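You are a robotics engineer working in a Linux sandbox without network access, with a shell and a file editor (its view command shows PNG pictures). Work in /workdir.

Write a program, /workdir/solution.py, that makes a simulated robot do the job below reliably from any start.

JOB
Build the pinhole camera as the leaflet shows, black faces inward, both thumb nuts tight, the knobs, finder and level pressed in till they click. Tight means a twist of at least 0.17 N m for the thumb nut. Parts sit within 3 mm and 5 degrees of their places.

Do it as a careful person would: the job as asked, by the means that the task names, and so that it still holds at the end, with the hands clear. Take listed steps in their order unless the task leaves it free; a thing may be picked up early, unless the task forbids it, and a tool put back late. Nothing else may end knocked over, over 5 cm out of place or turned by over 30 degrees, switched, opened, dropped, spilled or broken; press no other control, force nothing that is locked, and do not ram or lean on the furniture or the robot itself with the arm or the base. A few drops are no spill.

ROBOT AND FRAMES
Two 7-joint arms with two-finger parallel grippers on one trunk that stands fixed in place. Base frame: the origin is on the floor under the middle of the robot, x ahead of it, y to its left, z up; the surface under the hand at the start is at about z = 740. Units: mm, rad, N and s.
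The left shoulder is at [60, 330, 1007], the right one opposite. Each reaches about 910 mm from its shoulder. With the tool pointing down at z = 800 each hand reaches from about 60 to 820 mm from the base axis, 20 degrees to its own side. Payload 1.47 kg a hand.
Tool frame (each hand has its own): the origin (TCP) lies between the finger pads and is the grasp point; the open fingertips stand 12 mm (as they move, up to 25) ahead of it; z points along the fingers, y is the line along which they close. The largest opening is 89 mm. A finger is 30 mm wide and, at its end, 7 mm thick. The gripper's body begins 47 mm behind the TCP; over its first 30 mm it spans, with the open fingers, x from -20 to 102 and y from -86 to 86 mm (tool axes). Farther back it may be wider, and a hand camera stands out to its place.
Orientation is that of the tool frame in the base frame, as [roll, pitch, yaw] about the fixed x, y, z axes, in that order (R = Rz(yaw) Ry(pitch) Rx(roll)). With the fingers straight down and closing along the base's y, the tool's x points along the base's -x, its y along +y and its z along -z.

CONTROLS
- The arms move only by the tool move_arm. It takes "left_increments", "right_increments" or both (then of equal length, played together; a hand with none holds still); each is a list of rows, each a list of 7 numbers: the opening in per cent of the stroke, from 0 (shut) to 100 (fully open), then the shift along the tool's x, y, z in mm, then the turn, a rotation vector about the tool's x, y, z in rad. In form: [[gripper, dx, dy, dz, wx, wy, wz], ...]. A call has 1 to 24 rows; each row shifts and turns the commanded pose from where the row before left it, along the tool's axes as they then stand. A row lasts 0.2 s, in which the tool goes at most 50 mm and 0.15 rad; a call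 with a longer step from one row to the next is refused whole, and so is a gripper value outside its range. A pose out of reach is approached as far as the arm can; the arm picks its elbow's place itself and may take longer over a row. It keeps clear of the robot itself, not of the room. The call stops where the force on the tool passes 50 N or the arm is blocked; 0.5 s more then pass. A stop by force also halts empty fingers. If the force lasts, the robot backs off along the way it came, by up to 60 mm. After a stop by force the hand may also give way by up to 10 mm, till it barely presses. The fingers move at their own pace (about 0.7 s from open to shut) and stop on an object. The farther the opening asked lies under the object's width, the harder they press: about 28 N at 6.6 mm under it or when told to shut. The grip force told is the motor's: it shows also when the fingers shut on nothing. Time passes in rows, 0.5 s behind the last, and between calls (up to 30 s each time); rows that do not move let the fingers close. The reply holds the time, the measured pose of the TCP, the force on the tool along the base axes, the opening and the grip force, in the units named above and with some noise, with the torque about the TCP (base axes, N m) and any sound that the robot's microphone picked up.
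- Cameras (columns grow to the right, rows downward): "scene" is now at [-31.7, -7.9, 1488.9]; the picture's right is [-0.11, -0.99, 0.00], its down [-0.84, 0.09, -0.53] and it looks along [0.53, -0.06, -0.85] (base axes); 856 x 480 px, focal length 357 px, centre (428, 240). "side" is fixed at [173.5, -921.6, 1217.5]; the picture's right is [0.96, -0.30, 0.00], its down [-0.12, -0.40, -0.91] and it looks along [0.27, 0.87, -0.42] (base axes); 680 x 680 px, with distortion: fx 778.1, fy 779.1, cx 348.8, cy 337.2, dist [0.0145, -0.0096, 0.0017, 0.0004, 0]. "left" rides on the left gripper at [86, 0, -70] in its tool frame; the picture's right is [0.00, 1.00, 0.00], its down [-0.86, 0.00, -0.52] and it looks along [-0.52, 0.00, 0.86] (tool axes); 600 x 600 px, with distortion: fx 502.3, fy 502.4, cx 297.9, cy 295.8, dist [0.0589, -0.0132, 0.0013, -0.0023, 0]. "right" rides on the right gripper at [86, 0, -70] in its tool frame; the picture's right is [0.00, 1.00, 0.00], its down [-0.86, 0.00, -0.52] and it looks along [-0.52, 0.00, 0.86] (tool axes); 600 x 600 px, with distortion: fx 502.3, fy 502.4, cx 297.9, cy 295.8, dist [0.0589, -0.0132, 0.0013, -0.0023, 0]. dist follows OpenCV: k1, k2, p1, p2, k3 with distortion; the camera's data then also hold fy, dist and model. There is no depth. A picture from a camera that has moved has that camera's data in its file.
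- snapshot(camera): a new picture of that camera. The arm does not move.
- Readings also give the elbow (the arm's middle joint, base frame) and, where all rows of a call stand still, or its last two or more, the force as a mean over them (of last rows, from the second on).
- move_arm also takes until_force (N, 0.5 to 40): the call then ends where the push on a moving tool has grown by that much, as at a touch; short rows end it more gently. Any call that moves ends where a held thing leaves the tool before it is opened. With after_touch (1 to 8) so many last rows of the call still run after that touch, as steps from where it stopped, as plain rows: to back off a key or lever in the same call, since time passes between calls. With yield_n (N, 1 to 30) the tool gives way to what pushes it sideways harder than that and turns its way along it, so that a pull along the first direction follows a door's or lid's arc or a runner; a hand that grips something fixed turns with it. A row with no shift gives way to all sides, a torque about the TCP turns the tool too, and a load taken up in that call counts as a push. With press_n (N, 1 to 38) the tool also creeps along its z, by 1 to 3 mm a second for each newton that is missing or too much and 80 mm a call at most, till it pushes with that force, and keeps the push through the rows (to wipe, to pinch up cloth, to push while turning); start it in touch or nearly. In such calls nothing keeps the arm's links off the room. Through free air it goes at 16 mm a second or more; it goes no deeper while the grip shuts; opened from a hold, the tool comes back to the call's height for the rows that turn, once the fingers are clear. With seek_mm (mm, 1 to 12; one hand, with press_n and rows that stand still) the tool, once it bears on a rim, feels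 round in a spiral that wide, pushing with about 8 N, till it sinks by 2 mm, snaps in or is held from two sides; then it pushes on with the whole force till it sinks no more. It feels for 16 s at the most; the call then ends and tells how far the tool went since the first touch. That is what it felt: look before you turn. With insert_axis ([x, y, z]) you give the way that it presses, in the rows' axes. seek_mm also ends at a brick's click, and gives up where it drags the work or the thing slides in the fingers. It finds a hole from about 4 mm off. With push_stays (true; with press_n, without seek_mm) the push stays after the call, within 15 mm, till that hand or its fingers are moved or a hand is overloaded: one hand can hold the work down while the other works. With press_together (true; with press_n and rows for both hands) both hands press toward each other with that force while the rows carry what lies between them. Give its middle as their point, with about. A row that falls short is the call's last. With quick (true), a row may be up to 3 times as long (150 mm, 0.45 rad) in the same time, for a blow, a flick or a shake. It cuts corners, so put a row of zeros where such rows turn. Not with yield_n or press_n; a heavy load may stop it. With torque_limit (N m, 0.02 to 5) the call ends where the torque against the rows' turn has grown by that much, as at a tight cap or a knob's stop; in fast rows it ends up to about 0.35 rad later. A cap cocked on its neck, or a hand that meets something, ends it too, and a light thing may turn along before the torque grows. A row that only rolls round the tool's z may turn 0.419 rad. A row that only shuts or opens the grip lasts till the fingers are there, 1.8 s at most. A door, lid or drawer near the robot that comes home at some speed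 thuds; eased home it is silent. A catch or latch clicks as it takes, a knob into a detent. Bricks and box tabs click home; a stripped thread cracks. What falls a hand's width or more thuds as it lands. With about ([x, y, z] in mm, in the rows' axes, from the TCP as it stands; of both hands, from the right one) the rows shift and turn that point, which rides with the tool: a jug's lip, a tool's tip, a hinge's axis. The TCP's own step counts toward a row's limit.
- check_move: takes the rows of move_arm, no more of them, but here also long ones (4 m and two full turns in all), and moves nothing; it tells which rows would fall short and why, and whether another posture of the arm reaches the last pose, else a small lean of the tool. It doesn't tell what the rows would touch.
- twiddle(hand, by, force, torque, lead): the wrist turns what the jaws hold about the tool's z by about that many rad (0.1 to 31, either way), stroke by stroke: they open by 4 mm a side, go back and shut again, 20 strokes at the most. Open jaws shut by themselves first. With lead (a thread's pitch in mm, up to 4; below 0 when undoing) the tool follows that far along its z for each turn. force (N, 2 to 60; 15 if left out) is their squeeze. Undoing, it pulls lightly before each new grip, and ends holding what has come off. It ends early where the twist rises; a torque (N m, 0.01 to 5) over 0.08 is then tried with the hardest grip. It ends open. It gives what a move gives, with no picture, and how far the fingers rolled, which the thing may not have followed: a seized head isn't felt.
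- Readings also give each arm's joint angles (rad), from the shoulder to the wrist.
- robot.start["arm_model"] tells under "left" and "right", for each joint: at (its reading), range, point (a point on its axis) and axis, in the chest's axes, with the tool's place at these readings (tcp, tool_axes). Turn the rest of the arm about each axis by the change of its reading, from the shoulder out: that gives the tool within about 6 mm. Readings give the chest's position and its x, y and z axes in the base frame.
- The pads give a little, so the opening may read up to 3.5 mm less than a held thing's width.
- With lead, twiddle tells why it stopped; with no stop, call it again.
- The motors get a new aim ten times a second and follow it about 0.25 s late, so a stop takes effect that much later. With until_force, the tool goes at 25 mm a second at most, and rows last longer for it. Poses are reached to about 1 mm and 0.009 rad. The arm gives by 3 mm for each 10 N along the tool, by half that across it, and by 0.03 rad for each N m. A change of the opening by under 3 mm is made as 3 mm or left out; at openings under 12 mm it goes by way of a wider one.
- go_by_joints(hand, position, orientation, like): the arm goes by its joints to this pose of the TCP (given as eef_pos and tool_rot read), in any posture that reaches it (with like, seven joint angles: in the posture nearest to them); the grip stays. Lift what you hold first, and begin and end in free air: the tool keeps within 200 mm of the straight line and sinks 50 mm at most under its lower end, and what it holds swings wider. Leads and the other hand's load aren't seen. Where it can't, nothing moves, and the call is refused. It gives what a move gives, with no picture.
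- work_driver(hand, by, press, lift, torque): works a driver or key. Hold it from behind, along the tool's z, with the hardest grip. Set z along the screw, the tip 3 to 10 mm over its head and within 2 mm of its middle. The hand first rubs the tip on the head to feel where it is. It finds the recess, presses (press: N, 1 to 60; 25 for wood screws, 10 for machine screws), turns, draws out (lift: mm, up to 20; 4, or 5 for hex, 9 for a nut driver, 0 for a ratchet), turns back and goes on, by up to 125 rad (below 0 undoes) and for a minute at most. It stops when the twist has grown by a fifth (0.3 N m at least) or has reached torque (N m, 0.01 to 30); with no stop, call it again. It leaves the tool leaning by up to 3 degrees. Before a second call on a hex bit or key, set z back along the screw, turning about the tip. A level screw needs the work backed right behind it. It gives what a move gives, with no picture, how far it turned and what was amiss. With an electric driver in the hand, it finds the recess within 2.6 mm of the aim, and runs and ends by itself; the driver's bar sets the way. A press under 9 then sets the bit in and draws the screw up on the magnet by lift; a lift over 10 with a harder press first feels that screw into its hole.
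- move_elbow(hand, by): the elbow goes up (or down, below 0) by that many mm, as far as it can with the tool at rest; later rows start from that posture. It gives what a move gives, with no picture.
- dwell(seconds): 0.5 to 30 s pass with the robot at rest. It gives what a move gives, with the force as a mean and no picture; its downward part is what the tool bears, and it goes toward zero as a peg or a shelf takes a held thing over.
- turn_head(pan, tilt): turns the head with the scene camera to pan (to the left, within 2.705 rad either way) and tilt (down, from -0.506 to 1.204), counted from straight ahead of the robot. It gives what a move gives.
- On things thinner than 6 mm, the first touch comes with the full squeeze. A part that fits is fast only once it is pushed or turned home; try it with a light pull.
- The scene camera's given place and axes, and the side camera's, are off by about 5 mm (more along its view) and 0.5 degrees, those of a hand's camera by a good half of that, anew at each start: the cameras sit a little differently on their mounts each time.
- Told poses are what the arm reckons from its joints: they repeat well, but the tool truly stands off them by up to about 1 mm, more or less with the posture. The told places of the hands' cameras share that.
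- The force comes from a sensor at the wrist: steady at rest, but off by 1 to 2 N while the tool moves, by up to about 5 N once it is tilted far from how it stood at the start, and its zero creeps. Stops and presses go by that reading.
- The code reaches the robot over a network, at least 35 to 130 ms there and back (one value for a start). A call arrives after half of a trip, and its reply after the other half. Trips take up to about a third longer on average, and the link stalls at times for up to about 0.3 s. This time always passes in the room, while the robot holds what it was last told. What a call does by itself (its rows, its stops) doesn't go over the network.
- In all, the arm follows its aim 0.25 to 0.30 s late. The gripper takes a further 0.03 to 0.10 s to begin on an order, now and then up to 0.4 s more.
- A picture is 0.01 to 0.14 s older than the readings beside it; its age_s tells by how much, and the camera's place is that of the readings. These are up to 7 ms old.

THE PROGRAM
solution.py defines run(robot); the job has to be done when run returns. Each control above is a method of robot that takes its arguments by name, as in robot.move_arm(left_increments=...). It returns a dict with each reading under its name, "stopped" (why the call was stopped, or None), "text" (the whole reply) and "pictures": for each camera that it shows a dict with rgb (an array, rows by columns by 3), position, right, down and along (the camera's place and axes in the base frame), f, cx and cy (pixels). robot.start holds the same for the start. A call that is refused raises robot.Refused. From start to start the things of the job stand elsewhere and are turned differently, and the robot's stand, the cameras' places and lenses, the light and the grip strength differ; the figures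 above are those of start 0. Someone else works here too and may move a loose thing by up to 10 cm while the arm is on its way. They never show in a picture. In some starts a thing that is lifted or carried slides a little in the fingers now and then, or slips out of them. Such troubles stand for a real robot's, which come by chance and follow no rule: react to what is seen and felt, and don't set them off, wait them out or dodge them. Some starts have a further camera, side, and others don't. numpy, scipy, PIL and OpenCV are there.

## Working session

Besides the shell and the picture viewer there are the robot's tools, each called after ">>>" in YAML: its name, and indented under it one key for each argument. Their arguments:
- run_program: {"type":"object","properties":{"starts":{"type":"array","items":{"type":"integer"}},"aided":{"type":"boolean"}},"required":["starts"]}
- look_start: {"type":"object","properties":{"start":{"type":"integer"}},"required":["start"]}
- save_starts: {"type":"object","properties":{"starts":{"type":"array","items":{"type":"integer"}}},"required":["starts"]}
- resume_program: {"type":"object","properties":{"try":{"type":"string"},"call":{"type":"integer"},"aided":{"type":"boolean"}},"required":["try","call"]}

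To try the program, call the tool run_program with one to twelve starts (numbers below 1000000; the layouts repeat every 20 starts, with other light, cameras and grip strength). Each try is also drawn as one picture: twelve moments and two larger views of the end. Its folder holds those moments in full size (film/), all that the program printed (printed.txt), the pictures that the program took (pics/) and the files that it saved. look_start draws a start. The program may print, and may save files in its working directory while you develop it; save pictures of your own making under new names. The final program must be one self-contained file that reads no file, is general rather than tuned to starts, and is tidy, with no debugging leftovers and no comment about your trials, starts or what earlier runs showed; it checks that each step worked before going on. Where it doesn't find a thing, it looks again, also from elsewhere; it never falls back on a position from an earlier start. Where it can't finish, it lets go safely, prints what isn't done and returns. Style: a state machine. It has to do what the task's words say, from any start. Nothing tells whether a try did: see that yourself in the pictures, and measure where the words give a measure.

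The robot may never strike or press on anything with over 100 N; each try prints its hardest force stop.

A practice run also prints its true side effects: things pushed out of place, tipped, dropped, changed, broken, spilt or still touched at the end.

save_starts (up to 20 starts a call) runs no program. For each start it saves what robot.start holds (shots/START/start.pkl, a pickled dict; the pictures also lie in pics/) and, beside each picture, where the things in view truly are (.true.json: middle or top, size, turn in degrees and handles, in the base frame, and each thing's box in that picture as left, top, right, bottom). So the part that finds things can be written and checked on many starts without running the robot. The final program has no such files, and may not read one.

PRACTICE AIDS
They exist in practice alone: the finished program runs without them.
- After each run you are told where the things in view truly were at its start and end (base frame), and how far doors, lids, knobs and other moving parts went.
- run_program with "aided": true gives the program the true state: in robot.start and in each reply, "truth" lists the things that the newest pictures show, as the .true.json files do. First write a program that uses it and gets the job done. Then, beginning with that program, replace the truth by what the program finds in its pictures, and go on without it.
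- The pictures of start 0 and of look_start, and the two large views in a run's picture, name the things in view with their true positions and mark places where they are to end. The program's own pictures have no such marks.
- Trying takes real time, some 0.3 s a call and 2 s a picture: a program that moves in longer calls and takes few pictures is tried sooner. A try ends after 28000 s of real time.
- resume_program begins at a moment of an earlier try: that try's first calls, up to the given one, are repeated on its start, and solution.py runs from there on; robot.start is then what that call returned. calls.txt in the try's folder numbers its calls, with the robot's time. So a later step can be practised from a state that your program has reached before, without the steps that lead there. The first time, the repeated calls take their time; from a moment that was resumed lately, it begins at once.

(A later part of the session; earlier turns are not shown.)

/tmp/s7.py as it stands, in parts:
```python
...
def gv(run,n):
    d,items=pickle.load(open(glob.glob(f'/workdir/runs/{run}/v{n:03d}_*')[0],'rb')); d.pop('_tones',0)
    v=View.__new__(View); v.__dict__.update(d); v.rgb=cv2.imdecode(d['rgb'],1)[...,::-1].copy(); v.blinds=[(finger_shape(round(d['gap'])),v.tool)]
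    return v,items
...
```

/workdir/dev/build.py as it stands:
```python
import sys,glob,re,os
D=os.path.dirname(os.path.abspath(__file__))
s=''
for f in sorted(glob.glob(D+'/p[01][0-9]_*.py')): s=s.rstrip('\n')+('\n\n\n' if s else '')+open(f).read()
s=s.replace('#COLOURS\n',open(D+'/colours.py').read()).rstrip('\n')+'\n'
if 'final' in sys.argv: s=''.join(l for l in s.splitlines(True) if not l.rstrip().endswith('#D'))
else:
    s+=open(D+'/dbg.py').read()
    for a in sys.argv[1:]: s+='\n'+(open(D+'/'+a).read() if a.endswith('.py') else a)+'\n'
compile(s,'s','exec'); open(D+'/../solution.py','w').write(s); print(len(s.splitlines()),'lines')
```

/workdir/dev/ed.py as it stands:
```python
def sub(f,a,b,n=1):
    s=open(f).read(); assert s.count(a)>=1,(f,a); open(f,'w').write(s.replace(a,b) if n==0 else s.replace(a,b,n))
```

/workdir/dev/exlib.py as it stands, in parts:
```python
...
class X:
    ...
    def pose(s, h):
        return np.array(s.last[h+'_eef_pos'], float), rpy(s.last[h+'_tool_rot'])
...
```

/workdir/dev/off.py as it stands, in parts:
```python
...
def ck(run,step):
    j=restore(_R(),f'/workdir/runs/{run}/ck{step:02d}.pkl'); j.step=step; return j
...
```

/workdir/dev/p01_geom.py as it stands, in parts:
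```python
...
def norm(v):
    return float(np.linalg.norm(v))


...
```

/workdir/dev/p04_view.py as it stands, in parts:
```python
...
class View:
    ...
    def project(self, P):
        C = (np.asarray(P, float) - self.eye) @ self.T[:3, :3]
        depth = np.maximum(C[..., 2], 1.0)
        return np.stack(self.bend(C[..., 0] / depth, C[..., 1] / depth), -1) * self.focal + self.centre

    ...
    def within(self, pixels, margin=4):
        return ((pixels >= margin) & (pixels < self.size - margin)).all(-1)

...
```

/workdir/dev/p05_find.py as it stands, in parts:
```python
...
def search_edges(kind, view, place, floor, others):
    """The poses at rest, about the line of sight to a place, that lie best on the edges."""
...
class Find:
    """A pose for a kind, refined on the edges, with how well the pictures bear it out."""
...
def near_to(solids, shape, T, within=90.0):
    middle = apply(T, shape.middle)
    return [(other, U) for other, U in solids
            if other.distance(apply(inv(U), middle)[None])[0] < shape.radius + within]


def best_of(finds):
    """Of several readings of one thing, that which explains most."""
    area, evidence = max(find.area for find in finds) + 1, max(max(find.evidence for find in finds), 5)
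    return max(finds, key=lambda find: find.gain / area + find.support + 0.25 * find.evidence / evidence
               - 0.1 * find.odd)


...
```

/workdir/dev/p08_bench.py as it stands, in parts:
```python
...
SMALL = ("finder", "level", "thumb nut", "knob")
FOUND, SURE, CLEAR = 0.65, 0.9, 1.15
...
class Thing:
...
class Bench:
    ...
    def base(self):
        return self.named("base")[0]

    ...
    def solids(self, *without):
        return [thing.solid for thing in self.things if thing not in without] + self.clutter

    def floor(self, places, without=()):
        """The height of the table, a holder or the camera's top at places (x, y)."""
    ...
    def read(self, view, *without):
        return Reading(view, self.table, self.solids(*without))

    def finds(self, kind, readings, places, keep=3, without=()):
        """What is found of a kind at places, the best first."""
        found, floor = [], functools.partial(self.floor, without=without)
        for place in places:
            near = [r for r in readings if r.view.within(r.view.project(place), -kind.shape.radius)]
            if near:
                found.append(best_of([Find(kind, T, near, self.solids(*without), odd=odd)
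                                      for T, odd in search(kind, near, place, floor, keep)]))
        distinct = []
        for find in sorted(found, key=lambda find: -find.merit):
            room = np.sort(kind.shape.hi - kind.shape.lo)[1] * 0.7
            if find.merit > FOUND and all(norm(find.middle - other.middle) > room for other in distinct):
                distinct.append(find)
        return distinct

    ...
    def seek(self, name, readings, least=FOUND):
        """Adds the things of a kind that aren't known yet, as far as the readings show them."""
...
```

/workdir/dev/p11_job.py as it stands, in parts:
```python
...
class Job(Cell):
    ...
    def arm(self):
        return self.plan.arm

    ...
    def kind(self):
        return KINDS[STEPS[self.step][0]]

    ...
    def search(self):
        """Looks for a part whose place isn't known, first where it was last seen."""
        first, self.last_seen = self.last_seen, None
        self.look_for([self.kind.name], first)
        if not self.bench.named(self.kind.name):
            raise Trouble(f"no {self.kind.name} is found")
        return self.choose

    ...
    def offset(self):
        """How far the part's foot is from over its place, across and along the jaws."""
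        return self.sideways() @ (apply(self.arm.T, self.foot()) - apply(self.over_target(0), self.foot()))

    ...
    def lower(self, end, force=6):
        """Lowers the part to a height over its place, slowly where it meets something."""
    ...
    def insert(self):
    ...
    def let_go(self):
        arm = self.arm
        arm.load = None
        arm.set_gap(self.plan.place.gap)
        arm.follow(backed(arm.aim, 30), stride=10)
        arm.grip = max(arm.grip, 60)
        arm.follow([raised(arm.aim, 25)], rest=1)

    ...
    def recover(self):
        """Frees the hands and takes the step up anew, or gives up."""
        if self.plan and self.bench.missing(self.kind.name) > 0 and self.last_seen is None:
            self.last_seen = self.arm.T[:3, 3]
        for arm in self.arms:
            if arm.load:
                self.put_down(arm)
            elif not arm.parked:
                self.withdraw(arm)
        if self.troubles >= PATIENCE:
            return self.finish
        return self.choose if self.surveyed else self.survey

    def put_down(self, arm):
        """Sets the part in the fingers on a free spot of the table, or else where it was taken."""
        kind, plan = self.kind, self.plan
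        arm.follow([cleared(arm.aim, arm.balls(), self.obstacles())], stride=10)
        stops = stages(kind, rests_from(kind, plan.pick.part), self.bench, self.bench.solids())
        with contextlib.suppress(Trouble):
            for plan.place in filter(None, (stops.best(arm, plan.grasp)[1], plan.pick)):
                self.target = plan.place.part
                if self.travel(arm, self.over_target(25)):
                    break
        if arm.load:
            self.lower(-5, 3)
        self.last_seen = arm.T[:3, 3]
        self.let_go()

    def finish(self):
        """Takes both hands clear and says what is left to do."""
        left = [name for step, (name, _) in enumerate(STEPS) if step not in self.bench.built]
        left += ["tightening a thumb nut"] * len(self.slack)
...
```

```bash
cd /workdir/dev; cat p10_cell.py
```

```text
# ---------------------------------------------------------------- moving and looking

PINCH = np.array([0.0, 0.0, 16.0])


@functools.lru_cache(maxsize=None)
def blanket(height):
    """A layer over the whole table that stands for things whose places aren't known."""
    return Shape([box(1000, 1600, (0, height), "print")], step=500), shift(500, 0, TABLE)


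def slide_cost(shape, A, B, pinch):
    """The evidence that it takes to believe in a slide from pose A to B. A turn about the pinch
    or a slide downward is likelier than any other."""
    x, y, z = apply(B @ inv(A), pinch) - pinch
    return 0.25 * gone(shape, A, B) + 0.7 * math.hypot(x, y, max(z, 0))


class Cell:
    """The robot at its bench."""

    def __init__(self, robot):
        self.robot, self.rig, self.bench = robot, Rig(robot), Bench()
        self.arms, self.surveyed = self.rig.arms, False

    def obstacles(self, height=75, more=()):
        return Obstacles([*self.bench.solids(), *more, blanket(height if self.surveyed else 105)])

    def make_room(self, arm):
        for other in self.arms:
            if other is not arm and not other.parked:
                self.park(other)

    def move(self, arm, goal, more=()):
        """Moves an arm to goal, over what is in the way and any more solids; tells whether it got there."""
        for _ in range(2):
            paths = itertools.islice(routes(arm, goal, self.obstacles(more=more)), 0, 9, 2)
            path = next((path for path in paths if len(path) < 24 and arm.reaches(path)), None)
            if path is None:
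                break
            if arm.follow(path, rest=1):
                arm.way_back = path[-2::-1]
                return True
            note("SHORT", arm.hand, apart(arm.T, goal), arm.stopped, arm.q)  #D
            if arm.stopped and "force" in arm.stopped:
                raise Trouble(f"the {arm.hand} arm has met something")
        note("no route", arm.hand, goal[:3, 3])  #D
        return False

    def travel(self, arm, goal):
        self.make_room(arm)
        return self.move(arm, goal)

    def park(self, arm, more=()):
        """Takes an arm up and aside, if need be back the way it came, to see its half of the table."""
        goals = [arm.viewpoint((480, arm.side * 390, TABLE), 540, heading) for heading in (0, 0.8, -0.8)]
        while not any(self.move(arm, goal, more) for goal in goals) and arm.way_back:
            path, arm.way_back = arm.way_back, []
            arm.follow(path)
        arm.parked = True

    def withdraw(self, arm):
        """Draws an empty hand back along its fingers and up."""
        back = arm.aim @ shift(z=-20)
        arm.follow([back, cleared(back, arm.balls(), self.obstacles())], stride=15)

    def within_reach(self, plan):
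        """Asks the robot whether the arm can go through a plan."""
        arm, path = plan.arm, []
        here, q = arm.aim, arm.q
        for site in (plan.pick, plan.place):
            above = raised(site.tool, 90)
            leg, q = swing(arm.chain, here, q, above)
            path, here = path + leg[2:-1:2] + [above, site.tool, above], above
        self.make_room(arm)
        return len(path) < 24 and arm.reaches(path[:-1])

    def plumb(self, arm, place, gap):
        """A handy pose of the tool at a place, with the fingers straight down."""
        tools = [pose(place, self.bench.base.T[:3, :3] @ rot(k * math.pi / 4 * UP) @ DOWN) for k in range(8)]
        Q, costs = arm.chain.solve(tools, arm.q)
        obstacles = Obstacles(self.bench.solids())
        costs += 0.3 * np.abs(Q[:, 6] - arm.q[6]) - [room_for([tool], gap, obstacles, 3.0) for tool in tools]
        return tools[costs.argmin()]

    def head_view(self):
        return View(self.robot.snapshot(camera="scene")["pictures"]["scene"])

    def view_of(self, arm, target, far, leans=(0.3, 0.54, 0.1), heading=None, without=(), unlike=()):
        """A picture of a point from a pose that the arm gets to easily, or None. The line of sight
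        may be hidden by the things without, and is to differ from those of the views unlike."""
        outward = math.atan2(target[1] - arm.side * 330, target[0] - 60)
        choices = grid((far, far + 60, far + 140), np.arange(-5, 7) * math.pi / 6, leans)
        tools = np.array([arm.viewpoint(target, *choice) for choice in choices])
        Q, costs = arm.chain.solve(tools, arm.q)
        for k, (distance, bearing, lean) in enumerate(choices):
            costs[k] += (distance - far) / 30 + 0.4 * leans.index(lean) + (
                0.3 * abs(Q[k, 6] - arm.q[6]) if heading is None else 2 * abs(wrap(bearing - outward - heading)))
            costs[k] += sum(8 * max(0.0, 0.9 - angle_between((tools[k] @ arm.mount)[:3, 3] - target, view.eye - target))
                            for view in unlike)
        obstacles, balls, tries = self.obstacles(40), arm.balls(), 0
        for k in np.argsort(costs)[:np.isfinite(costs).sum()]:
            eye = (tools[k] @ arm.mount)[:3, 3]
            hidden = any(shape.cast(apply(inv(T), eye), (target - eye)[None] @ T[:3, :3], 4.0)[0][0] < 0.9
                         for shape, T in self.bench.solids(*without))
            if not hidden and is_free([tools[k]], balls, obstacles):
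                if self.travel(arm, tools[k]):
                    return arm.look()
                tries += 1
                if tries == 4:
                    break
        return None

    def handiest_view(self, target, *wishes):
        """As view_of, by the arm that is nearer or at work already, else by the other."""
        arms = sorted(self.arms, key=lambda arm: 150 * arm.parked - arm.side * target[1])
        return next(filter(None, (self.view_of(arm, target, *wishes) for arm in arms)), None)

    def look_for(self, names, first=None):
        """Looks over the table, patch by patch, as long as things of the kinds named are missing.
        A doubtful find counts only when no patch has shown a better one."""
        places, views = grid((380, 620), (0, 320, -320)), []
        if first is not None:
            places = [first[:2]] + sorted(places, key=lambda place: norm(place - first[:2]))
        for x, y in places:
            if all(self.bench.missing(name) <= 0 for name in names):
                return
            view = self.handiest_view(np.array([x, y, TABLE]), 360, (0.1, 0.3), 0, self.bench.things)
            if view:
                if view.sees(self.bench.base.middle[None])[0]:
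                    self.locate_base(view)
                views.append(view)
                readings = [self.bench.read(view)]
                for name in names:
                    self.bench.seek(name, readings, CLEAR)
                show("search", view, [t.solid for t in self.bench.named(*names)] + [self.bench.base.solid])  #D
        readings = [self.bench.read(view) for view in views]
        for name in names:
            self.bench.seek(name, readings)

    def calibrate(self, arm):
        """Measures how an arm's camera sits, from views of the base, and finds the base exactly."""
        base = self.bench.base
        target = base.T[:3, 3] + 35 * UP
        views = [self.view_of(arm, target, far, (lean,), heading, (base,)) for heading, lean, far in
                 ((0, 0.1, 260), (1.9, 0.54, 240), (0, 0.7, 240), (-1.9, 0.54, 240))]
        views = [view for view in views if view]
        readings, results = [Reading(view) for view in views], []
        for T in (base.T, base.T @ turn(z=math.pi)) if len(views) > 1 else ():
            for _ in range(2):
                for view in views:
                    view.T = view.tool @ arm.mount
                offsets = [-nudge(base.kind.shape, level(T), reading) for reading in readings]
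                mount, T, share = calibrate(base.kind.shape, level(T), views, arm.mount, offsets)
            results.append((share, mount, T))
        share, mount, T = max(results, key=lambda result: result[0], default=(0, None, None))
        note("calibrate", arm.hand, len(views), [r[0] for r in results])  #D
        if share < 0.62:
            raise Trouble("the base can't be made out")
        arm.mount, base.T = mount, level(T)

    def locate_base(self, view, others=()):
        """Fits the camera, as far as it is built, to a view; tells whether it was seen."""
        base = self.bench.base
        shape, others = base.kind.shape, list(others) + self.bench.solids(base)

        def fitted(T, loose):
            freedom = (loose, loose, 0.6, 0.0002, 0.0002, 0.01 * loose)
            return fit(shape, level(T), [view], freedom, others=near_to(others, shape, T), reaches=COARSE[1:])

        T, share, evidence = fitted(base.T, 1.2)
        note("base", (T - base.T)[:3, 3], wrap(yaw_of(T) - yaw_of(base.T)) * 57.3, share, evidence)  #D
        if share < 0.55:
            starts = [snap(shape, base.T @ turn(z=yaw), view, 12, others) for yaw in (0, -0.05, 0.05)]
            if evidence < 35:
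                reading = Reading(view, self.bench.table, others)
                places = seeds(base.kind, [reading], 3, self.bench.floor) + [base.middle]
                finds = self.bench.finds(base.kind, [reading], places, 3, (base,))
                starts += [nearer_way(find.T, base.T) for find in finds[:2]]
            moved = max((fitted(start, 4.0) for start in starts), key=lambda result: result[2])
            note("base moved?", (moved[0] - base.T)[:3, 3], moved[1:])  #D
            if moved[2] > max(1.25 * evidence + 8, 30):
                T, share, evidence = moved
        if evidence > (18 if share > 0.42 else 30):
            base.T = level(T)
        return evidence > 18

    def locate_holder(self, thing):
        """Finds anew the holder that a part stands in; the parts in it go with it."""
        bench = self.bench
        holder = bench.holder_of(thing)
        group = [holder] + [other for other in bench.things if other.slotted and bench.holder_of(other) is holder]
        view = self.handiest_view(holder.middle, 420, (0.1, 0.3), 0, bench.things)
        for find in bench.finds(holder.kind, [bench.read(view, *group)], [holder.middle], 3, group) if view else ():
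            change = level(nearer_way(find.T, holder.T)) @ inv(holder.T)
            note("holder", holder.kind.name, apply(change, holder.middle) - holder.middle, yaw_of(change) * 57.3, find.merit)  #D
            for each in group:
                each.T = change @ each.T

    def find_base(self, arm):
        """Looks for the base past the part in the fingers: crosswise, from either side, from higher up."""
        for lift, side, spin in ((50, 0, QUARTER), (0, 0, 0), (0, 1, 0), (90, 0, 0), (180, 1, 0)):
            view = self.look_aside(arm, side, lift, spin)
            if self.locate_base(view, [(arm.load[0], view.tool @ arm.load[1])]):
                show("aside", view, [self.bench.base.solid])  #D
                return view
        raise Trouble("the camera isn't made out")

    def locate_host(self, view, names, others):
        """The base's frame as the built parts named have it, which may sit a little off."""
        bench = self.bench
        if not names:
            return bench.base.T
        host = assembled(tuple(step for step in bench.built if STEPS[step][0] in names), False)
        rest = assembled(tuple(step for step in bench.built if STEPS[step][0] not in names))
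        T, share, _ = fit(host, bench.base.T, [view], (0.4, 0.4, 0.6, 0.0002, 0.0002, 0.004), bench.base.T[:3, :3],
                          others=[(rest, bench.base.T), *others])
        note("host", (inv(bench.base.T) @ T)[:3, 3], wrap(yaw_of(T) - yaw_of(bench.base.T)) * 57.3, share)  #D
        return level(T)

    def fit_load(self, arm, view, H, loose=False):
        """Fits the pose H of the part in the fingers to a view; returns the pose and its evidence.
        A part can roll only in a shallow grip, and a slight rise is the view's error of depth."""
        shape, axes, about = arm.load[0], view.tool[:3, :3], apply(view.tool, PINCH)
        start, others = view.tool @ H, [self.bench.base.solid]
        trials = [(start, (0.6, 0.25, 0.1, 0.003, 0.003, 0.002))]
        if loose:
            shallow = tip_at(arm.gap) - apply(H, shape.points)[:, 2].min() < 14
            roll = 0.01 if shallow else 0.002
            swings = [(0, pitch) for pitch in (0, -0.035, 0.035, -0.08, 0.08, -0.2, 0.2)]
            swings += [(-0.035, 0), (0.035, 0)] * int(shallow)
            swung = [twist(np.array([0, 0, 0, *swing, 0]), axes, about) @ start for swing in swings]
            trials = [(T, (0.6, 0.3, 0.6, roll, 0.03, 0.002)) for T in swung]
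            for T in swung[:1] + swung[3:7]:
                trials.append((snap(shape, T, view, 12, others, axes.T[::2]), (2, 0.3, 2, roll, 0.05, 0.002)))
        results = [fit(shape, T, [view], freedom, axes, about, others, COARSE[1:] if loose else FINE)
                   for T, freedom in trials]
        T, share, evidence = max(results, key=lambda result: result[2] - slide_cost(shape, start, result[0], about))
        rise, sight = (apply(T @ inv(start), about) - about)[2], about - view.eye
        if loose and 0 < rise < 2.5:
            T = pose(sight * rise / max(-sight[2], 60)) @ T
        D = inv(view.tool) @ T @ inv(H)  #D
        note("loose" if loose else "load", apply(D, PINCH) - PINCH, rotvec(D)[:2] * 57.3, share, evidence)  #D
        return inv(view.tool) @ T, evidence

    def has_slid(self, arm, view, held, slid):
        """Whether a view speaks clearly for the second of two fits of the part in the fingers."""
        shape, poses = arm.load[0], view.tool @ np.array([held[0], slid[0]])
        gains, areas = self.bench.read(view).score(shape, poses)
        lead = slid[1] - held[1] + 15 * (gains[1] - gains[0]) / (areas.max() + 200)
        doubt = (0.5 + 0.05 * abs(held[1])) * (1 if gone(shape, *poses) > 2 else 4)
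        note("lead", lead, "needs", doubt + slide_cost(shape, *poses, apply(view.tool, PINCH)))  #D
        return lead > doubt + slide_cost(shape, *poses, apply(view.tool, PINCH))

    def look_aside(self, arm, side=0, lift=0, spin=0.0):
        """A picture from a little before or behind the camera, or with the hand spun; it then comes back."""
        here, obstacles = arm.aim, Obstacles(self.bench.solids())
        up = cleared(raised(here, lift), arm.balls(), self.obstacles())
        asides = sorted((pose(60 * k * self.bench.base.T[:3, 1]) @ up for k in BOTH),
                        key=lambda T: T[:3, 3] @ -(here @ arm.mount)[:3, 2], reverse=bool(side))
        if spin:
            asides = [pose(up[:3, 3], rot(k * spin * UP) @ up[:3, :3]) for k in BOTH]
        aside = next((T for T in asides if is_free(between(up, T, 6), arm.balls(), obstacles, 10.0)
                      and arm.reaches([up, T])), raised(up, 30))
        arm.follow([up, aside], stride=20, rest=1)
        view = arm.look()
        arm.follow([up, here], stride=20, rest=1)
        return view

    def measure_load(self, arm, view):
        """Looks whether the part has slid in the fingers, and makes sure of a long slide."""
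        shape, H = arm.load
        held, slid = (self.fit_load(arm, view, H, loose) for loose in (False, True))
        moved = self.has_slid(arm, view, held, slid)
        if moved and gone(shape, held[0], slid[0]) > 2:
            show("slid", view, [(shape, view.tool @ slid[0]), (shape, view.tool @ held[0])])  #D
            view = self.look_aside(arm)
            held, slid = (self.fit_load(arm, view, T) for T, _ in (held, slid))
            moved = self.has_slid(arm, view, held, slid)
            show("slid2", view, [(shape, view.tool @ slid[0]), (shape, view.tool @ held[0])])  #D
            note("SLID" * int(moved))  #D
        arm.load = shape, (slid if moved else held)[0]

    def hold_down(self, arm, point, worker):
        """Sets the shut fingertips on a point and bears down, leaning away from the other hand,
        which is to spin about its z at the pose worker. Tells whether there was a way."""
        tips, radii = hand_balls(0)
        away = math.atan2(*(point - worker[:3, 3])[1::-1])
        tools = []
        for lean, bearing, spin in grid((0.3, 0.45, 0.6), (0, -0.6, 0.6), np.arange(4) * QUARTER):
            T = turn(z=away + bearing) @ turn(y=lean) @ turn(z=spin) @ pose(rotation=DOWN)
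            points = apply(T, tips[radii == 0])
            tools.append(pose(point - points[points[:, 2] < points[:, 2].min() + 0.5].mean(0)) @ T)
        sweep = Shape([cyl(216, (-160, -45), "print"), cyl(130, (-400, 25), "print")], step=200)
        Q, costs = arm.chain.solve(tools, arm.q)
        obstacles = Obstacles(self.bench.solids())
        for k, tool in enumerate(tools):
            room = Obstacles([(sweep, worker)]).room(apply(tool, tips), radii, 60.0)
            free = room > 20 and room_for([raised(tool, 4)], 0, obstacles) > 2
            costs[k] += tilts(tool) + 0.1 * abs(Q[k, 6] - arm.q[6]) - room / 20 if free else np.inf
        arm.grip = 0.0
        for k in np.argsort(costs)[:min(np.isfinite(costs).sum(), 8)]:
            if self.move(arm, raised(tools[k], 22)) and arm.reaches([raised(tools[k], -4)]):
                arm.follow([raised(tools[k], lift) for lift in (16, 11, 7, 4, 2, 0, -2, -4)], until_force=4)
                arm.play([[0.0] * 7] * 5, press_n=10, push_stays=True)
                note("held down", arm.hand, tilts(tools[k]) * 57.3, (arm.T - tools[k])[:3, 3], arm.force)  #D
                return True
        return False
```

```bash
cd /workdir/dev; cat /tmp/z5.py; cat off.py | head -60; cat ed.py; cat st.sh lg.sh ls.sh; cat dbg.py
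```

```text
import sys; sys.path.insert(0,'/workdir/dev'); sys.path.insert(0,'/tmp')
from off import *
from s7 import gv
np.set_printoptions(precision=2,suppress=True)
j=ck('034_start56',17); b=j.bench; b.things=[t for t in b.things if t.kind.name!='finder']; kind=KINDS['finder']
for n in (89,110,140):
    view,items=gv('034_start56',n); b.base.T=items[-1][1]; r=b.read(view)
    S=seeds(kind,[r],4,b.floor); print(n,np.array(S))
    for T,odd in search(kind,[r],S[0],b.floor,3):
        f=Find(kind,T,[r],b.solids(),odd=odd); print('   ',f.middle,f.T[2,:3],'merit %.2f pur %.2f sup %.2f ev %.1f gain %.0f'%(f.merit,f.purity,f.support,f.evidence,f.gain))
    t=time.time()
    fs=[Find(kind,T,[r],b.solids(),odd) for T,odd in search_edges(kind,view,S[0],740,[])]; f=best_of(fs)
    print('  edges',f.middle,f.T[2,:3],'merit %.2f pur %.2f sup %.2f ev %.1f gain %.0f'%(f.merit,f.purity,f.support,f.evidence,f.gain),time.time()-t)
# offline access to a checkpoint:  from off import *; job=ck('013_start3',2)
import os,sys
QUIET="-q" in sys.argv; sys.argv=[a for a in sys.argv if a!="-q"]; os.chdir('/tmp'); sys.path.insert(0,'/workdir/dev')
os.system('python /workdir/dev/build.py >/dev/null') if '-b' in sys.argv else None
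exec(compile(open('/workdir/solution.py').read(),'/workdir/solution.py','exec'))
np.set_printoptions(precision=2,suppress=True,linewidth=160)
def note(*a): QUIET or print(*map(_f,a))
class _R:
    start=None; Refused=KeyError
    def check_move(self,**k): return {}
def ck(run,step):
    j=restore(_R(),f'/workdir/runs/{run}/ck{step:02d}.pkl'); j.step=step; return j
def checkpoint(j): pass
def sub(f,a,b,n=1):
    s=open(f).read(); assert s.count(a)>=1,(f,a); open(f,'w').write(s.replace(a,b) if n==0 else s.replace(a,b,n))
#!/bin/bash
# per-step retries and verify supports
for r in "$@"; do echo -n "$r: "; awk '/^CHECKPOINT/{if(n!="")printf "%s%s r%d %s| ",n,s,r,v; n=substr($4,1,4); r=0; v=""; s=""} /^retry/{r++} /^plan.*STAGE/{s=s"S"} /^verify/{v=$(NF-1)} /^TROUBLE|^CRASH/{s=s"!"} END{printf "%s%s r%d %s\n",n,s,r,v}' /workdir/runs/$r/log.txt; done
#!/bin/bash
# lg.sh rundir [from-step]: compact log
awk -v s="${2:-0}" '/^CHECKPOINT/{on=($3>=s)} on||s==0||/TROUBLE|CRASH|Error/' /workdir/runs/$1/log.txt | grep -v '^== ' | sed 's/^STOPPED move_arm stopped in row.*changed by as much.*/stop/; s/^pic v0*\([0-9]*\).*/#\1/; s/^CHECKPOINT/\nCK/' | cut -c1-${3:-230} | tr '\n' '|' | sed 's/||/\n/g'; echo
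#!/bin/bash
# ls.sh run step [width]: log of one step, compact
awk -v s="$2" '/^CHECKPOINT/{on=($3==s)} on' /workdir/runs/$1/log.txt | grep -v '^== ' | grep -Ev "${4:-^$}" | sed 's/^STOPPED move_arm stopped in row.*changed by as much.*/stop/; s/^pic v0*\([0-9]*\).*/#\1/; s/^CHECKPOINT/CK/' | cut -c1-${3:-150} | tr '\n' '|'; echo


# ---- development only
import pickle, time, os, traceback, re
_LOG=open('log.txt','a'); _N=[0,0,0.0]; _T0=time.time()
def _f(a):
    if isinstance(a,(float,np.floating)): return f'{a:.2f}'
    if isinstance(a,np.ndarray): return '['+' '.join(f'{x:.1f}' for x in a.ravel())+']'
    if isinstance(a,(list,tuple)): return '('+' '.join(map(_f,a))+')'
    return str(a)
def note(*a):
    if isinstance(a[0],str) and a[0]=='==': a=a+(f'call {_N[0]} t {_N[2]:.0f} real {time.time()-_T0:.0f}',)
    print(*map(_f,a),file=_LOG,flush=True)
def show(tag,view,items,thing=None):
    if thing is not None:
        ok=items; f=ok or _JOB[0].bench.doubt; items=[(f.kind.shape,f.T)]
        note(tag,thing.kind.name,'moved' if ok else 'NOT FOUND',f.middle-thing.middle,apart(f.T,thing.T)[1]*57.3,'zz',f.T[2,2],'merit',f.merit,f.purity,f.support,f.halo)
    _N[1]+=1
    d=dict({k:v for k,v in view.__dict__.items() if k not in('tones','ridges')},blinds=[],rgb=cv2.imencode('.webp',view.rgb[...,::-1],[cv2.IMWRITE_WEBP_QUALITY,95])[1])
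    d['gap']=view.blinds[0][0].boxes[3,1,1]*2-17 if view.blinds else 0
    pickle.dump((d,[((sh.solids,sh.discs,sh.lines,sh.step),T) for sh,T in items]),open(f'v{_N[1]:03d}_{tag}.pkl','wb'))
    note('pic',f'v{_N[1]:03d}_{tag}')
class _Proxy:
    def __init__(self,r): self.r=r; self.start=r.start; self.Refused=r.Refused
    def __getattr__(self,name):
        f=getattr(self.r,name)
        def g(**k):
            _N[0]+=1
            r=f(**k)
            if 'time' in r: _N[2]=r['time']
            if r.get('stopped'): note('STOPPED',name,r['stopped'])
            for key in r:
                if 'sound' in key or 'hear' in key: note('SOUND',key,r[key])
            x={k:r[k] for k in r if not re.search("eef_pos|tool_rot|ft_force|mean force|moment|finger_gap|gripper_force|joint|elbow|chest|head pan|^time|^text|^pictures|^stopped|heard|truth",k)}
            if x and name not in("snapshot","check_move") and (name!="move_arm" or "seek_mm" in k or "torque_limit" in k): note("TEXT",x)
            return r
        return g
VERBOSE=True
def checkpoint(job):
    if _N[0]==0 and RESUME: return
    b=job.bench; _JOB[0]=job
    d=dict(things=[(t.kind.name,t.T,t.slotted) for t in b.things],clutter=[(sh.hi[0],T) for sh,T in b.clutter],table=b.table,built=b.built,slack=job.slack,
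        arms=[{k:v for k,v in a.__dict__.items() if k not in('rig','chain','load')} for a in job.arms],start=_START)
    pickle.dump(d,open(f'ck{job.step:02d}.pkl','wb')); note('CHECKPOINT step',job.step,STEPS[job.step][0],'call',_N[0])
def restore(robot,path):
    d=pickle.load(open(path,'rb')); now=robot.start; robot.start=d['start']; job=Job(robot); b=job.bench
    _START.update(d['start'])
    for n,T,s in d['things']: b.things.append(Thing(KINDS.get(n,PROP),T)); b.things[-1].slotted=s
    b.clutter=[(Shape([cyl(2*r,(0,100),'print')],step=30),T) for r,T in d['clutter']]; b.table=d['table']; [b.build(s) for s in d['built']]; job.surveyed=True; job.slack=d.get('slack',[]); _JOB[0]=job
    for a,x in zip(job.arms,d['arms']): a.__dict__.update(x)
    return job
_START={}; _JOB=[None]
RESUME=None
FORCE=lambda job: False
def run(robot):
    robot=_Proxy(robot)
    try:
        if RESUME:
            job=restore(robot,RESUME); job.run(job.choose)
        else:
            _START.update({k:robot.start[k] for k in robot.start.keys() if k not in('pictures','truth')})
            _START['pictures']={h:{k:(np.zeros((2,2,3),np.uint8) if k=='rgb' else robot.start['pictures'][h][k]) for k in robot.start['pictures'][h].keys()} for h in HANDS}
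            _JOB[0]=job=Job(robot); job.run(job.survey)
    except Exception:
        note('CRASH',traceback.format_exc()); print('CRASH')
```

```bash
cd /workdir/dev; cat p09_plan.py
```

```text
# ---------------------------------------------------------------- planning a pick and a place

BACK_OFF, ROOMY, STEEPEST = 45.0, 5.0, math.radians(62)
GAZE = turn(y=-0.545)


class Grasp:
    """The tool's pose G in a part's frame when the jaws are shut on its width. The grasps of a
    family differ only by a shift."""

    def __init__(self, G, width, cost, family):
        self.G, self.width, self.cost, self.family = G, width, cost, family


def finger_poses(kind, jaw):
    """The tool's poses for a jaw, with their angles: at some depths past each of its aims, and as
    deep as the table allows under a part that lies on it."""
    y, u, up = jaw.frame[:3, 1], jaw.frame[:3, 0], jaw.frame[:3, 2]
    points, radii = hand_balls(round(jaw.width))
    floors = [(-rest[2] * (k, k, 1), kind.shape.lowest(rest)) for rest in kind.rests if abs(rest[2] @ y) < 0.1
              for k in (BOTH if kind.spin != 1 else (1,))]
    for (a, height), angle in grid(jaw.aims, np.radians(range(-165 if kind.spin == 1 else 0, 181, 15))):
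        z = math.sin(angle) * u - math.cos(angle) * up
        G = pose(apply(jaw.frame, (a, 0, height)) - tip_at(jaw.width) * z, np.column_stack([cross(y, z), y, z]))
        deepest = [(far - 1.2 - (apply(G, points) @ down + radii).max()) / (z @ down)
                   for down, far in floors if z @ down > 0.45]
        for depth in [depth for depth in deepest if depth < 21] + [2, 4, 6.5, 9, 12, 16, 21]:
            yield G @ shift(z=depth), angle


def closes(shape, G, width):
    """Whether nothing of a part that is wider than width lies between the fingers."""
    x, y, z = apply(inv(G), shape.points).T
    back = tip_at(width) - z
    return not ((back > 0) & (back < 50) & (np.abs(x) < np.minimum(16, 12 + 0.8 * back))
                & (np.abs(y) > width / 2 + 0.7)).any()


@functools.lru_cache(maxsize=None)
def grasps(kind):
    """The ways to hold a part. A good one covers much of it, near its middle, and goes deep."""
    found, itself = [], Obstacles([(kind.shape, np.eye(4))])
    for jaw in kind.jaws:
        faces = apply(jaw.frame, [(a, 0, z) for u0, u1, z0, z1 in jaw.faces
                                  for a in np.arange(u0 + 0.5, u1) for z in np.arange(z0 + 0.5, z1)])
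        points, radii = hand_balls(round(jaw.width + 4))
        reach, tried = tip_at(jaw.width), set()
        for G, angle in finger_poses(kind, jaw):
            cell, local = (angle, *np.round(G[:3, 3] / 1.5)), apply(inv(G), faces)
            back = reach - local[:, 2]
            held = local[(back > 0.5) & (back < 34) & (np.abs(local[:, 0]) < np.minimum(14, 11 + 0.8 * back))]
            span = math.sqrt(held.var(0).sum()) if len(held) > 8 and cell not in tried else 0.0
            tried.add(cell)
            if span > 1.6 and itself.room(apply(G, points), radii, 1.0) > 0.6 and closes(kind.shape, G, jaw.width):
                lever, deep = norm(cross(kind.shape.middle - G[:3, 3], G[:3, 2])), reach - held[:, 2].min()
                cost = (jaw.cost + 4 / min(span, 6) + 8 / deep + 0.25 * np.clip(11 - deep, 0, 5)
                        + 0.02 * (lever + deep + max(deep - 20, 0)))
                found += [Grasp(G @ turn(z=roll), jaw.width, cost, (jaw.axis, angle, roll)) for roll in (0, math.pi)]
    return found


def tilts(tools):
    return np.arccos(np.clip(-tools[..., 2, 2], -1, 1))


def room_for(poses, gap, obstacles, enough=ROOMY):
    """The least room that the hand has at poses."""
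    points, radii = swept(poses, *hand_balls(round(gap)))
    floor = (points[:, 2] - radii).min() - TABLE
    return floor if floor < 0 else min(3 * floor - 1.5, obstacles.room(points, radii, enough))


def backed(tool, *distances):
    return [tool @ shift(z=-distance) for distance in distances]


class Site:
    """Where a part is taken or let go: its pose, the tool's, the opening, and how much too high."""

    def __init__(self, part, tool, gap, early):
        self.part, self.tool, self.gap, self.early = part, tool, gap, early


def opening(tool, width, obstacles):
    """Ways to come at a part: the opening, no height, and the cost of the tightness."""
    shut = room_for([tool], width, obstacles)
    for spare, cost in ((16, 0.0), (10, 0.4), (6, 1.2)):
        gap = min(max(width + spare, 13), STROKE)
        room = shut if shut < 1 else min(shut, room_for(backed(tool, 0, 12, 26, BACK_OFF), gap, obstacles))
        if room >= 1:
            yield gap, 0.0, cost + 2.5 * (1 / room - 1 / ROOMY)


def letting_go(tool, width, obstacles, fall):
    """Ways to let a part go: the opening, the height over its seat, and their cost."""
    gap = max(width + 6, 13)
    for early in np.linspace(0, fall, 1 + math.ceil(fall / 2)):
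        high = raised(tool, early)
        room = room_for([high], width, obstacles)
        if room >= 0.9:
            room = min(room, room_for([raised(high, 12), raised(high, 30)], width, obstacles),
                       room_for(backed(high, 0, 12, 30), gap, obstacles))
        if room >= 0.9:
            yield gap, early, 0.15 * early + 2 * (1 / room - 1 / ROOMY)
            if room > 2.5:
                return


class Sites:
    """The poses that a part has, or may get if a fall is given, and how the arms can serve them."""

    def __init__(self, poses, solids, fall=None, costs=0.0, steepest=STEEPEST):
        self.poses, self.obstacles, self.fall, self.costs = np.array(poses), Obstacles(solids), fall, costs
        self.steepest, self.strains, self.ways = steepest, {}, {}

    def leaning(self, grasp):
        tools = self.poses @ grasp.G
        askew = np.abs(tools[:, 2, 1])
        fair = (tilts(tools) < self.steepest) & (askew < (0.3 if self.fall is not None or len(self.poses) > 4 else 0.55))
        flat = np.maximum(tilts(tools @ GAZE) - 0.8, 0) * (self.fall is not None)
        return np.where(fair, 2.5 * tilts(tools) ** 2 + 4 * flat ** 2 + 6 * askew + self.costs, np.inf)

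    def strain(self, arm, grasp):
        """For each pose, how awkward the arm stands; the same for all grasps of a family."""
        if (arm, grasp.family) not in self.strains:
            self.strains[arm, grasp.family] = costs = self.leaning(grasp)
            fair = np.flatnonzero(np.isfinite(costs))
            tools = self.poses[fair] @ grasp.G
            Q, strain = arm.chain.solve(np.concatenate([tools, raised(tools, 90)]), arm.q)
            for k, q, cost in zip(fair, Q, strain.reshape(2, -1).max(0)):
                free = np.isfinite(cost) and self.obstacles.room(*arm.chain.forearm(q)) > 10
                costs[k] += cost + 0.1 * abs(q[6] - arm.q[6]) if free else np.inf
        return self.strains[arm, grasp.family]

    def way(self, grasp, k):
        if (grasp, k) not in self.ways:
            tool = self.poses[k] @ grasp.G
            ways = (opening(tool, grasp.width, self.obstacles) if self.fall is None
                    else letting_go(tool, grasp.width, self.obstacles, self.fall))
            self.ways[grasp, k] = min(((cost, Site(self.poses[k], tool, gap, early)) for gap, early, cost in ways),
                                      key=lambda way: way[0], default=(np.inf, None))
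        return self.ways[grasp, k]

    def best(self, arm, grasp):
        """The cheapest site for an arm and a grasp, after its cost."""
        strain, best = self.strain(arm, grasp), (np.inf, None)
        for k in np.argsort(strain):
            if strain[k] >= best[0] - 0.1:
                break
            cost, site = self.way(grasp, k)
            best = (cost + strain[k], site) if cost + strain[k] < best[0] else best
        return best


class Plan:
    def __init__(self, arm, grasp, pick, place, cost):
        self.arm, self.grasp, self.pick, self.place, self.cost, self.then = arm, grasp, pick, place, cost, None
        self.sort = arm, grasp.family, *np.round(pick.tool[:3, 0]), *np.round(place.tool[:3, 0])


def plans(kind, picks, places, arms):
    """Ways to take a part from one of picks to one of places, the cheapest first.

    arms maps each arm to the cost of using it.
    """
    bounds = [(grasp.cost + extra + picks.strain(arm, grasp).min() + places.strain(arm, grasp).min(), arm, grasp)
              for grasp in grasps(kind) if np.isfinite(picks.leaning(grasp).min(initial=np.inf)
                                                       + places.leaning(grasp).min(initial=np.inf))
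              for arm, extra in arms.items()]
    waiting = []
    for bound, arm, grasp in sorted(bounds, key=lambda item: item[0]) + [(np.inf, None, None)]:
        waiting.sort(key=lambda plan: plan.cost)
        while waiting and waiting[0].cost < bound + 0.3:
            yield waiting.pop(0)
        if not np.isfinite(bound):
            return
        first, pick = picks.best(arm, grasp)
        second, place = places.best(arm, grasp) if pick else (np.inf, None)
        if place:
            waiting.append(Plan(arm, grasp, pick, place, grasp.cost + arms[arm] + first + second))


def squared(kind, T):
    """A round part's pose spun about its axis so that its y is level."""
    if kind.spin or abs(T[2, 2]) > 0.995:
        return T
    return T @ turn(z=math.atan2(T[2, 1], T[2, 0]))


def alike(kind, T):
    return [squared(kind, T) @ likeness for likeness in kind.likenesses()]


def free_spots(kind, bench, solids):
    """Three places on the table with room for a part, the handiest first, each with its cost."""
    places = np.array([(x, y, TABLE + 10) for x, y in grid(range(280, 700, 20), range(-460, 461, 20))])
    room = np.min([shape.distance(apply(inv(T), places)) for shape, T in solids]
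                  + [margin_in(bench.table, places[:, :2])], 0) - kind.shape.radius
    worth = np.minimum(room, 50) - 0.08 * np.linalg.norm((places[:, :2] - (470, 0)) * (1.5, 0.6), axis=1)
    spots = []
    for k in np.argsort(-worth):
        if len(spots) < 3 and all(norm(places[k] - spot) > 90 for spot, _ in spots):
            spots.append((places[k], 0.03 * (worth.max() - worth[k])))
    return spots


def rests_from(kind, T):
    """The ways in which a part may be put down: those of its kind, and as it lay at pose T."""
    ups = np.array(alike(kind, T))[:, 2, :3]
    lay = max(kind.rests, key=lambda rest: (ups @ rest[2]).max())
    return [rest for rest in kind.stands if not np.allclose(rest, lay)] + [lay]


def stages(kind, rests, bench, solids):
    """Free places on the table where a part may be put down to be taken anew."""
    obstacles, poses, costs = Obstacles(solids), [], []
    for (spot, cost), rest, yaw in grid(free_spots(kind, bench, solids), rests, np.arange(12) * math.pi / 6):
        spins = (0, math.pi) if kind.spin != 1 and abs(rest[2, 2]) < 0.5 else (0,)
        for R in (rot(yaw * UP) @ rest @ rot(spin * UP) for spin in spins):
            T = pose((*(spot - R @ kind.shape.middle)[:2], TABLE + kind.shape.lowest(R)), R)
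            points = apply(T, kind.shape.points[::3])
            if obstacles.room(points, np.zeros(len(points))) > 12:
                poses.append(T)
                costs.append(cost)
    fall = 5.0 if kind.name in ("level", "thumb nut") else 1.0
    return Sites(np.reshape(poses, (-1, 4, 4)), solids, fall, np.array(costs))


def leading_on(kind, stops, goals, arms, limit=np.inf):
    """Adds to the cost of each of stops that of the way on to goals, which must be under limit."""
    again, onward = Sites(stops.poses, stops.obstacles.solids), np.full(len(stops.poses), np.inf)
    for goal in goals:
        for plan in itertools.islice(plans(kind, again, goal, arms), 150):
            costs = plan.cost - again.best(plan.arm, plan.grasp)[0] + again.strain(plan.arm, plan.grasp)
            for k in np.flatnonzero(costs < np.minimum(onward - 0.5, plan.cost + 3)):
                onward[k] = min(onward[k], costs[k] + again.way(plan.grasp, k)[0])
            if plan.cost > min(limit, onward.min() + 3):
                break
    stops.costs = stops.costs + np.where(onward < limit, onward, np.inf)
    return stops


def servings(kind, sites, arm):
    """The cheaper ways for an arm to serve one of sites: cost, grasp and site, none much like another."""
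    ways = {}
    for grasp in sorted(grasps(kind), key=lambda grasp: grasp.cost):
        key = grasp.family, *np.round(apply(grasp.G, (0, 0, tip_at(grasp.width))) / 16)
        if key not in ways and np.isfinite(sites.leaning(grasp).min()):
            cost, site = sites.best(arm, grasp)
            if site:
                ways[key] = cost + grasp.cost, grasp, site
    return sorted(ways.values(), key=lambda way: way[0])[:40]


def meeting(kind, giver, give, taker, take):
    """A pose in the air for a part in which both arms hold it easily, or None."""
    across = unit(give.G[:3, 2] - take.G[:3, 2] - (give.G - take.G)[:3, 3] / 250)
    other = unit(cross(across, np.eye(3)[np.abs(across).argmin()]))
    frame = pose(kind.shape.middle, np.column_stack([other, across, cross(other, across)]))
    poses = np.array([shift(450, 0, TABLE + 230) @ turn(z=yaw + math.pi * (giver.side > 0)) @ turn(y=pitch) @ inv(frame)
                      for yaw, pitch in grid((0, -0.5, 0.5), np.arange(12) * math.pi / 6)])
    costs = sum(arm.chain.solve(poses @ grasp.G, arm.q)[1] + tilts(poses @ grasp.G) ** 2
                for arm, grasp in ((giver, give), (taker, take)))
    return poses[costs.argmin()] if costs.min() < 8 else None


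def handovers(kind, picks, seats, arms):
    """Plans by which one hand takes a part and gives it to the other, which goes on by plan.then."""
    pairs = [(first[0] + second[0], giver, first, taker, second) for giver, taker in itertools.permutations(arms)
             for first, second in grid(servings(kind, picks, giver), servings(kind, seats, taker))]
    for cost, giver, (_, give, pick), taker, (_, take, seat) in sorted(pairs, key=lambda pair: pair[0])[:1500]:
        hand = Obstacles([(hand_shape(round(give.width + 12)), give.G)])
        if hand.room(*swept(backed(take.G, 0, BACK_OFF), *hand_balls(round(take.width + 16)))) > 12:
            part = meeting(kind, giver, give, taker, take)
            if part is not None:
                plan = Plan(giver, give, pick, Site(part, part @ give.G, give.width + 12, 0.0), cost)
                plan.then = Plan(taker, take, Site(part, part @ take.G, take.width + 16, 0.0), seat, cost)
                yield plan
```

```bash
cd /workdir/dev; export OMP_NUM_THREADS=1; python - <<'E'
from ed import sub
sub('p11_job.py','''        if arm.load:
            self.lower(-5, 3)
        self.last_seen = arm.T[:3, 3]
        self.let_go()
''','''        self.last_seen = arm.T[:3, 3]
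        if arm.load and self.lower(-5, 3) < 5 and norm(self.offset()) < 10:
            self.bench.things.append(Thing(kind, self.target))
            self.last_seen = None
        self.let_go()
''')
sub('p08_bench.py','''        found, floor = [], functools.partial(self.floor, without=without)
        for place in places:
            near = [r for r in readings if r.view.within(r.view.project(place), -kind.shape.radius)]
            if near:
                found.append(best_of([Find(kind, T, near, self.solids(*without), odd=odd)
                                      for T, odd in search(kind, near, place, floor, keep)]))
''','''        found, floor, others = [], functools.partial(self.floor, without=without), self.solids(*without)
        for place in places:
            near = [r for r in readings if r.view.within(r.view.project(place), -kind.shape.radius)]
            if near:
                starts = search(kind, near, place, floor, keep)
                if kind.name in SMALL and len(readings) == 1 and not without:
                    starts += search_edges(kind, near[0].view, place, floor(place[:2]),
                                           near_to(others, kind.shape, pose(place)))
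                found.append(best_of([Find(kind, T, near, others, odd=odd) for T, odd in starts]))
''')
E
python build.py
cat > /tmp/z6.py <<'E'
import sys; sys.path.insert(0,'/workdir/dev'); sys.path.insert(0,'/tmp')
from off import *
from s7 import gv
np.set_printoptions(precision=2,suppress=True)
for n in (89,110,140):
    j=ck('034_start56',17); b=j.bench; b.things=[t for t in b.things if t.kind.name!='finder']
    view,items=gv('034_start56',n); b.base.T=items[-1][1]; r=b.read(view)
    t=time.time(); b.seek('finder',[r],CLEAR); print(n,time.time()-t)
E
python /tmp/z6.py; ls /workdir/runs | tail -25; cat /tmp/s7.py
```

```text
2844 lines
seek finder [380.2 -224.7 749.0] -0.00 1.57 0.94 0.63
89 1.0877299308776855
seek finder [379.9 -183.7 749.0] 0.00 1.71 0.96 0.76
110 1.076453685760498
seek finder [382.1 -187.7 749.0] -0.00 1.47 0.81 0.66
140 1.0691368579864502
024_start50
024_start51
024_start52
025_start5
026_start45
026_start53
026_start54
026_start55
026_start56
026_start57
026_start58
026_start59
026_start60
026_start61
026_start62
026_start63
027_start63
028_start62
029_start0
030_start54
031_start54
032_start56
033_start56
034_start56
035_start56
import sys; sys.path.insert(0,'/workdir/dev')
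from off import *
import glob
def gv(run,n):
    d,items=pickle.load(open(glob.glob(f'/workdir/runs/{run}/v{n:03d}_*')[0],'rb')); d.pop('_tones',0)
    v=View.__new__(View); v.__dict__.update(d); v.rgb=cv2.imdecode(d['rgb'],1)[...,::-1].copy(); v.blinds=[(finger_shape(round(d['gap'])),v.tool)]
    return v,items
def case(run,step,ns,T0=None,plan=True):
    print('=====',run,step); j=ck(run,step); j.within_reach=lambda p:True; b=j.bench
    vs=[gv(run,n) for n in ns]; T=vs[0][1][0][1]
    th=min(b.named(j.kind.name),key=lambda t:norm(t.T[:3,3]-T[:3,3])); th.T=T if T0 is None else T0(T); th.slotted=False; j.thing=th
    for k in range(len(vs)):
        f=b.refind(th,[v for v,_ in vs[:k+1]],True); f=b.doubt; print('found',f.middle,f.T[2,:3],f.merit,f.support)
    th.T=f.T; t=time.time()
    try: j.make_plan(); print('place',j.plan.place.part[:3,3],j.plan.place.part[2,:3])
    except Trouble as e: print('TROUBLE',e)
    print('t',time.time()-t); return j
if __name__=='__main__':
    case('024_start41',11,(66,67)); case('024_start40',11,(63,64)); case('024_start50',11,(61,)); case('024_start44',3,(25,))
    for r in ('024_start48','024_start49'):
        n=int(sorted(glob.glob(f'/workdir/runs/{r}/v*inspect*'))[-1].split('/v')[-1][:3]); case(r,8,(n,))
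```

```bash
cd /workdir/dev; export OMP_NUM_THREADS=1; cat /tmp/s8.py | head -30; (timeout 200 python /tmp/s8.py -q 026_start45 | cut -c1-2000 | tail -3) & (timeout 200 python /tmp/s8.py -q 026_start57 | cut -c1-2000 | tail -3); wait
```

```text
import sys; sys.path.insert(0,'/workdir/dev')
from off import *
import off
def chain(j,thing,depth=0):
    out=''; j.thing=thing; j.stagings=0; j.shunned=set(); j.within_reach=lambda p:True
    while True:
        t=time.time()
        try: j.make_plan()
        except Trouble: return out+' NOWAY(%.0fs)'%(time.time()-t)
        p=j.plan; hand=getattr(p,'then',None)
        out+=' %s%s%.1f/%d-%d'%('H' if hand else 'S'*j.staging,p.arm.hand[0],p.cost,tilts(p.pick.tool)*57.3+.5,tilts(p.place.tool)*57.3+.5)+('e%d'%p.place.early if p.place.early>1 else '')+('(%.0fs)'%(time.time()-t) if time.time()-t>6 else '')
        if hand: out+='>%.1f/%d-%d'%(hand.cost,tilts(hand.pick.tool)*57.3+.5,tilts(hand.place.tool)*57.3+.5)
        if not j.staging or hand: return out
        thing.T=p.place.part; thing.slotted=False; j.stagings+=1
if __name__=='__main__':
  for run in sys.argv[1:]:
    j=ck(run,0); b=j.bench; line=run
    for step in range(19):
        j.step=step; things=b.named(j.kind.name); seat=(b.base.T@STEPS[step][1])[:3,3]
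        if things:
            th=min(things,key=lambda t:norm(t.middle-seat)); line+=' |'+j.kind.name[:4]+chain(j,th); b.things.remove(th)
        else: line+=' |MISSING '+j.kind.name
        b.build(step)
    print(line,flush=True)
026_start57 |roll r1.5/0-0 |roll r1.5/0-0 |baff r2.0/0-0 |baff r2.3/15-15 |film r1.8/0-0 |spoo l4.6/15-15e1 |end  r1.6/0-0 |end  l2.0/0-0 |fron Sl10.2/45-45 r1.6/0-0 |wind l2.1/0-0 |pinh r4.6/0-0e16 |top  r3.0/0-0e8 |thum r2.6/0-0 |thum r3.4/0-0 |knob r4.9/30-30e4 |knob r9.6/60-30e4(6s) |leve r3.6/0-0 |find r2.1/15-15 |shut l3.0/0-0e2
026_start45 |roll r1.5/0-0 |roll r1.5/0-0 |baff l2.5/0-0 |baff l2.5/0-0 |film r2.2/0-0 |spoo l4.6/15-15e1 |end  r1.8/0-0 |end  l2.1/0-0 |fron l2.1/0-0 |wind l2.2/0-0 |pinh r4.9/15-15e16 |top  r3.1/0-0e8 |thum r3.0/0-0 |thum r2.9/0-0 |knob l9.0/30-60e4 |knob Sr11.4/0-0(12s) l8.6/60-30e4(6s) |leve r3.4/0-0 |find Sl25.9/60-30 r6.9/45-45e2 |shut l3.0/0-0e2
```

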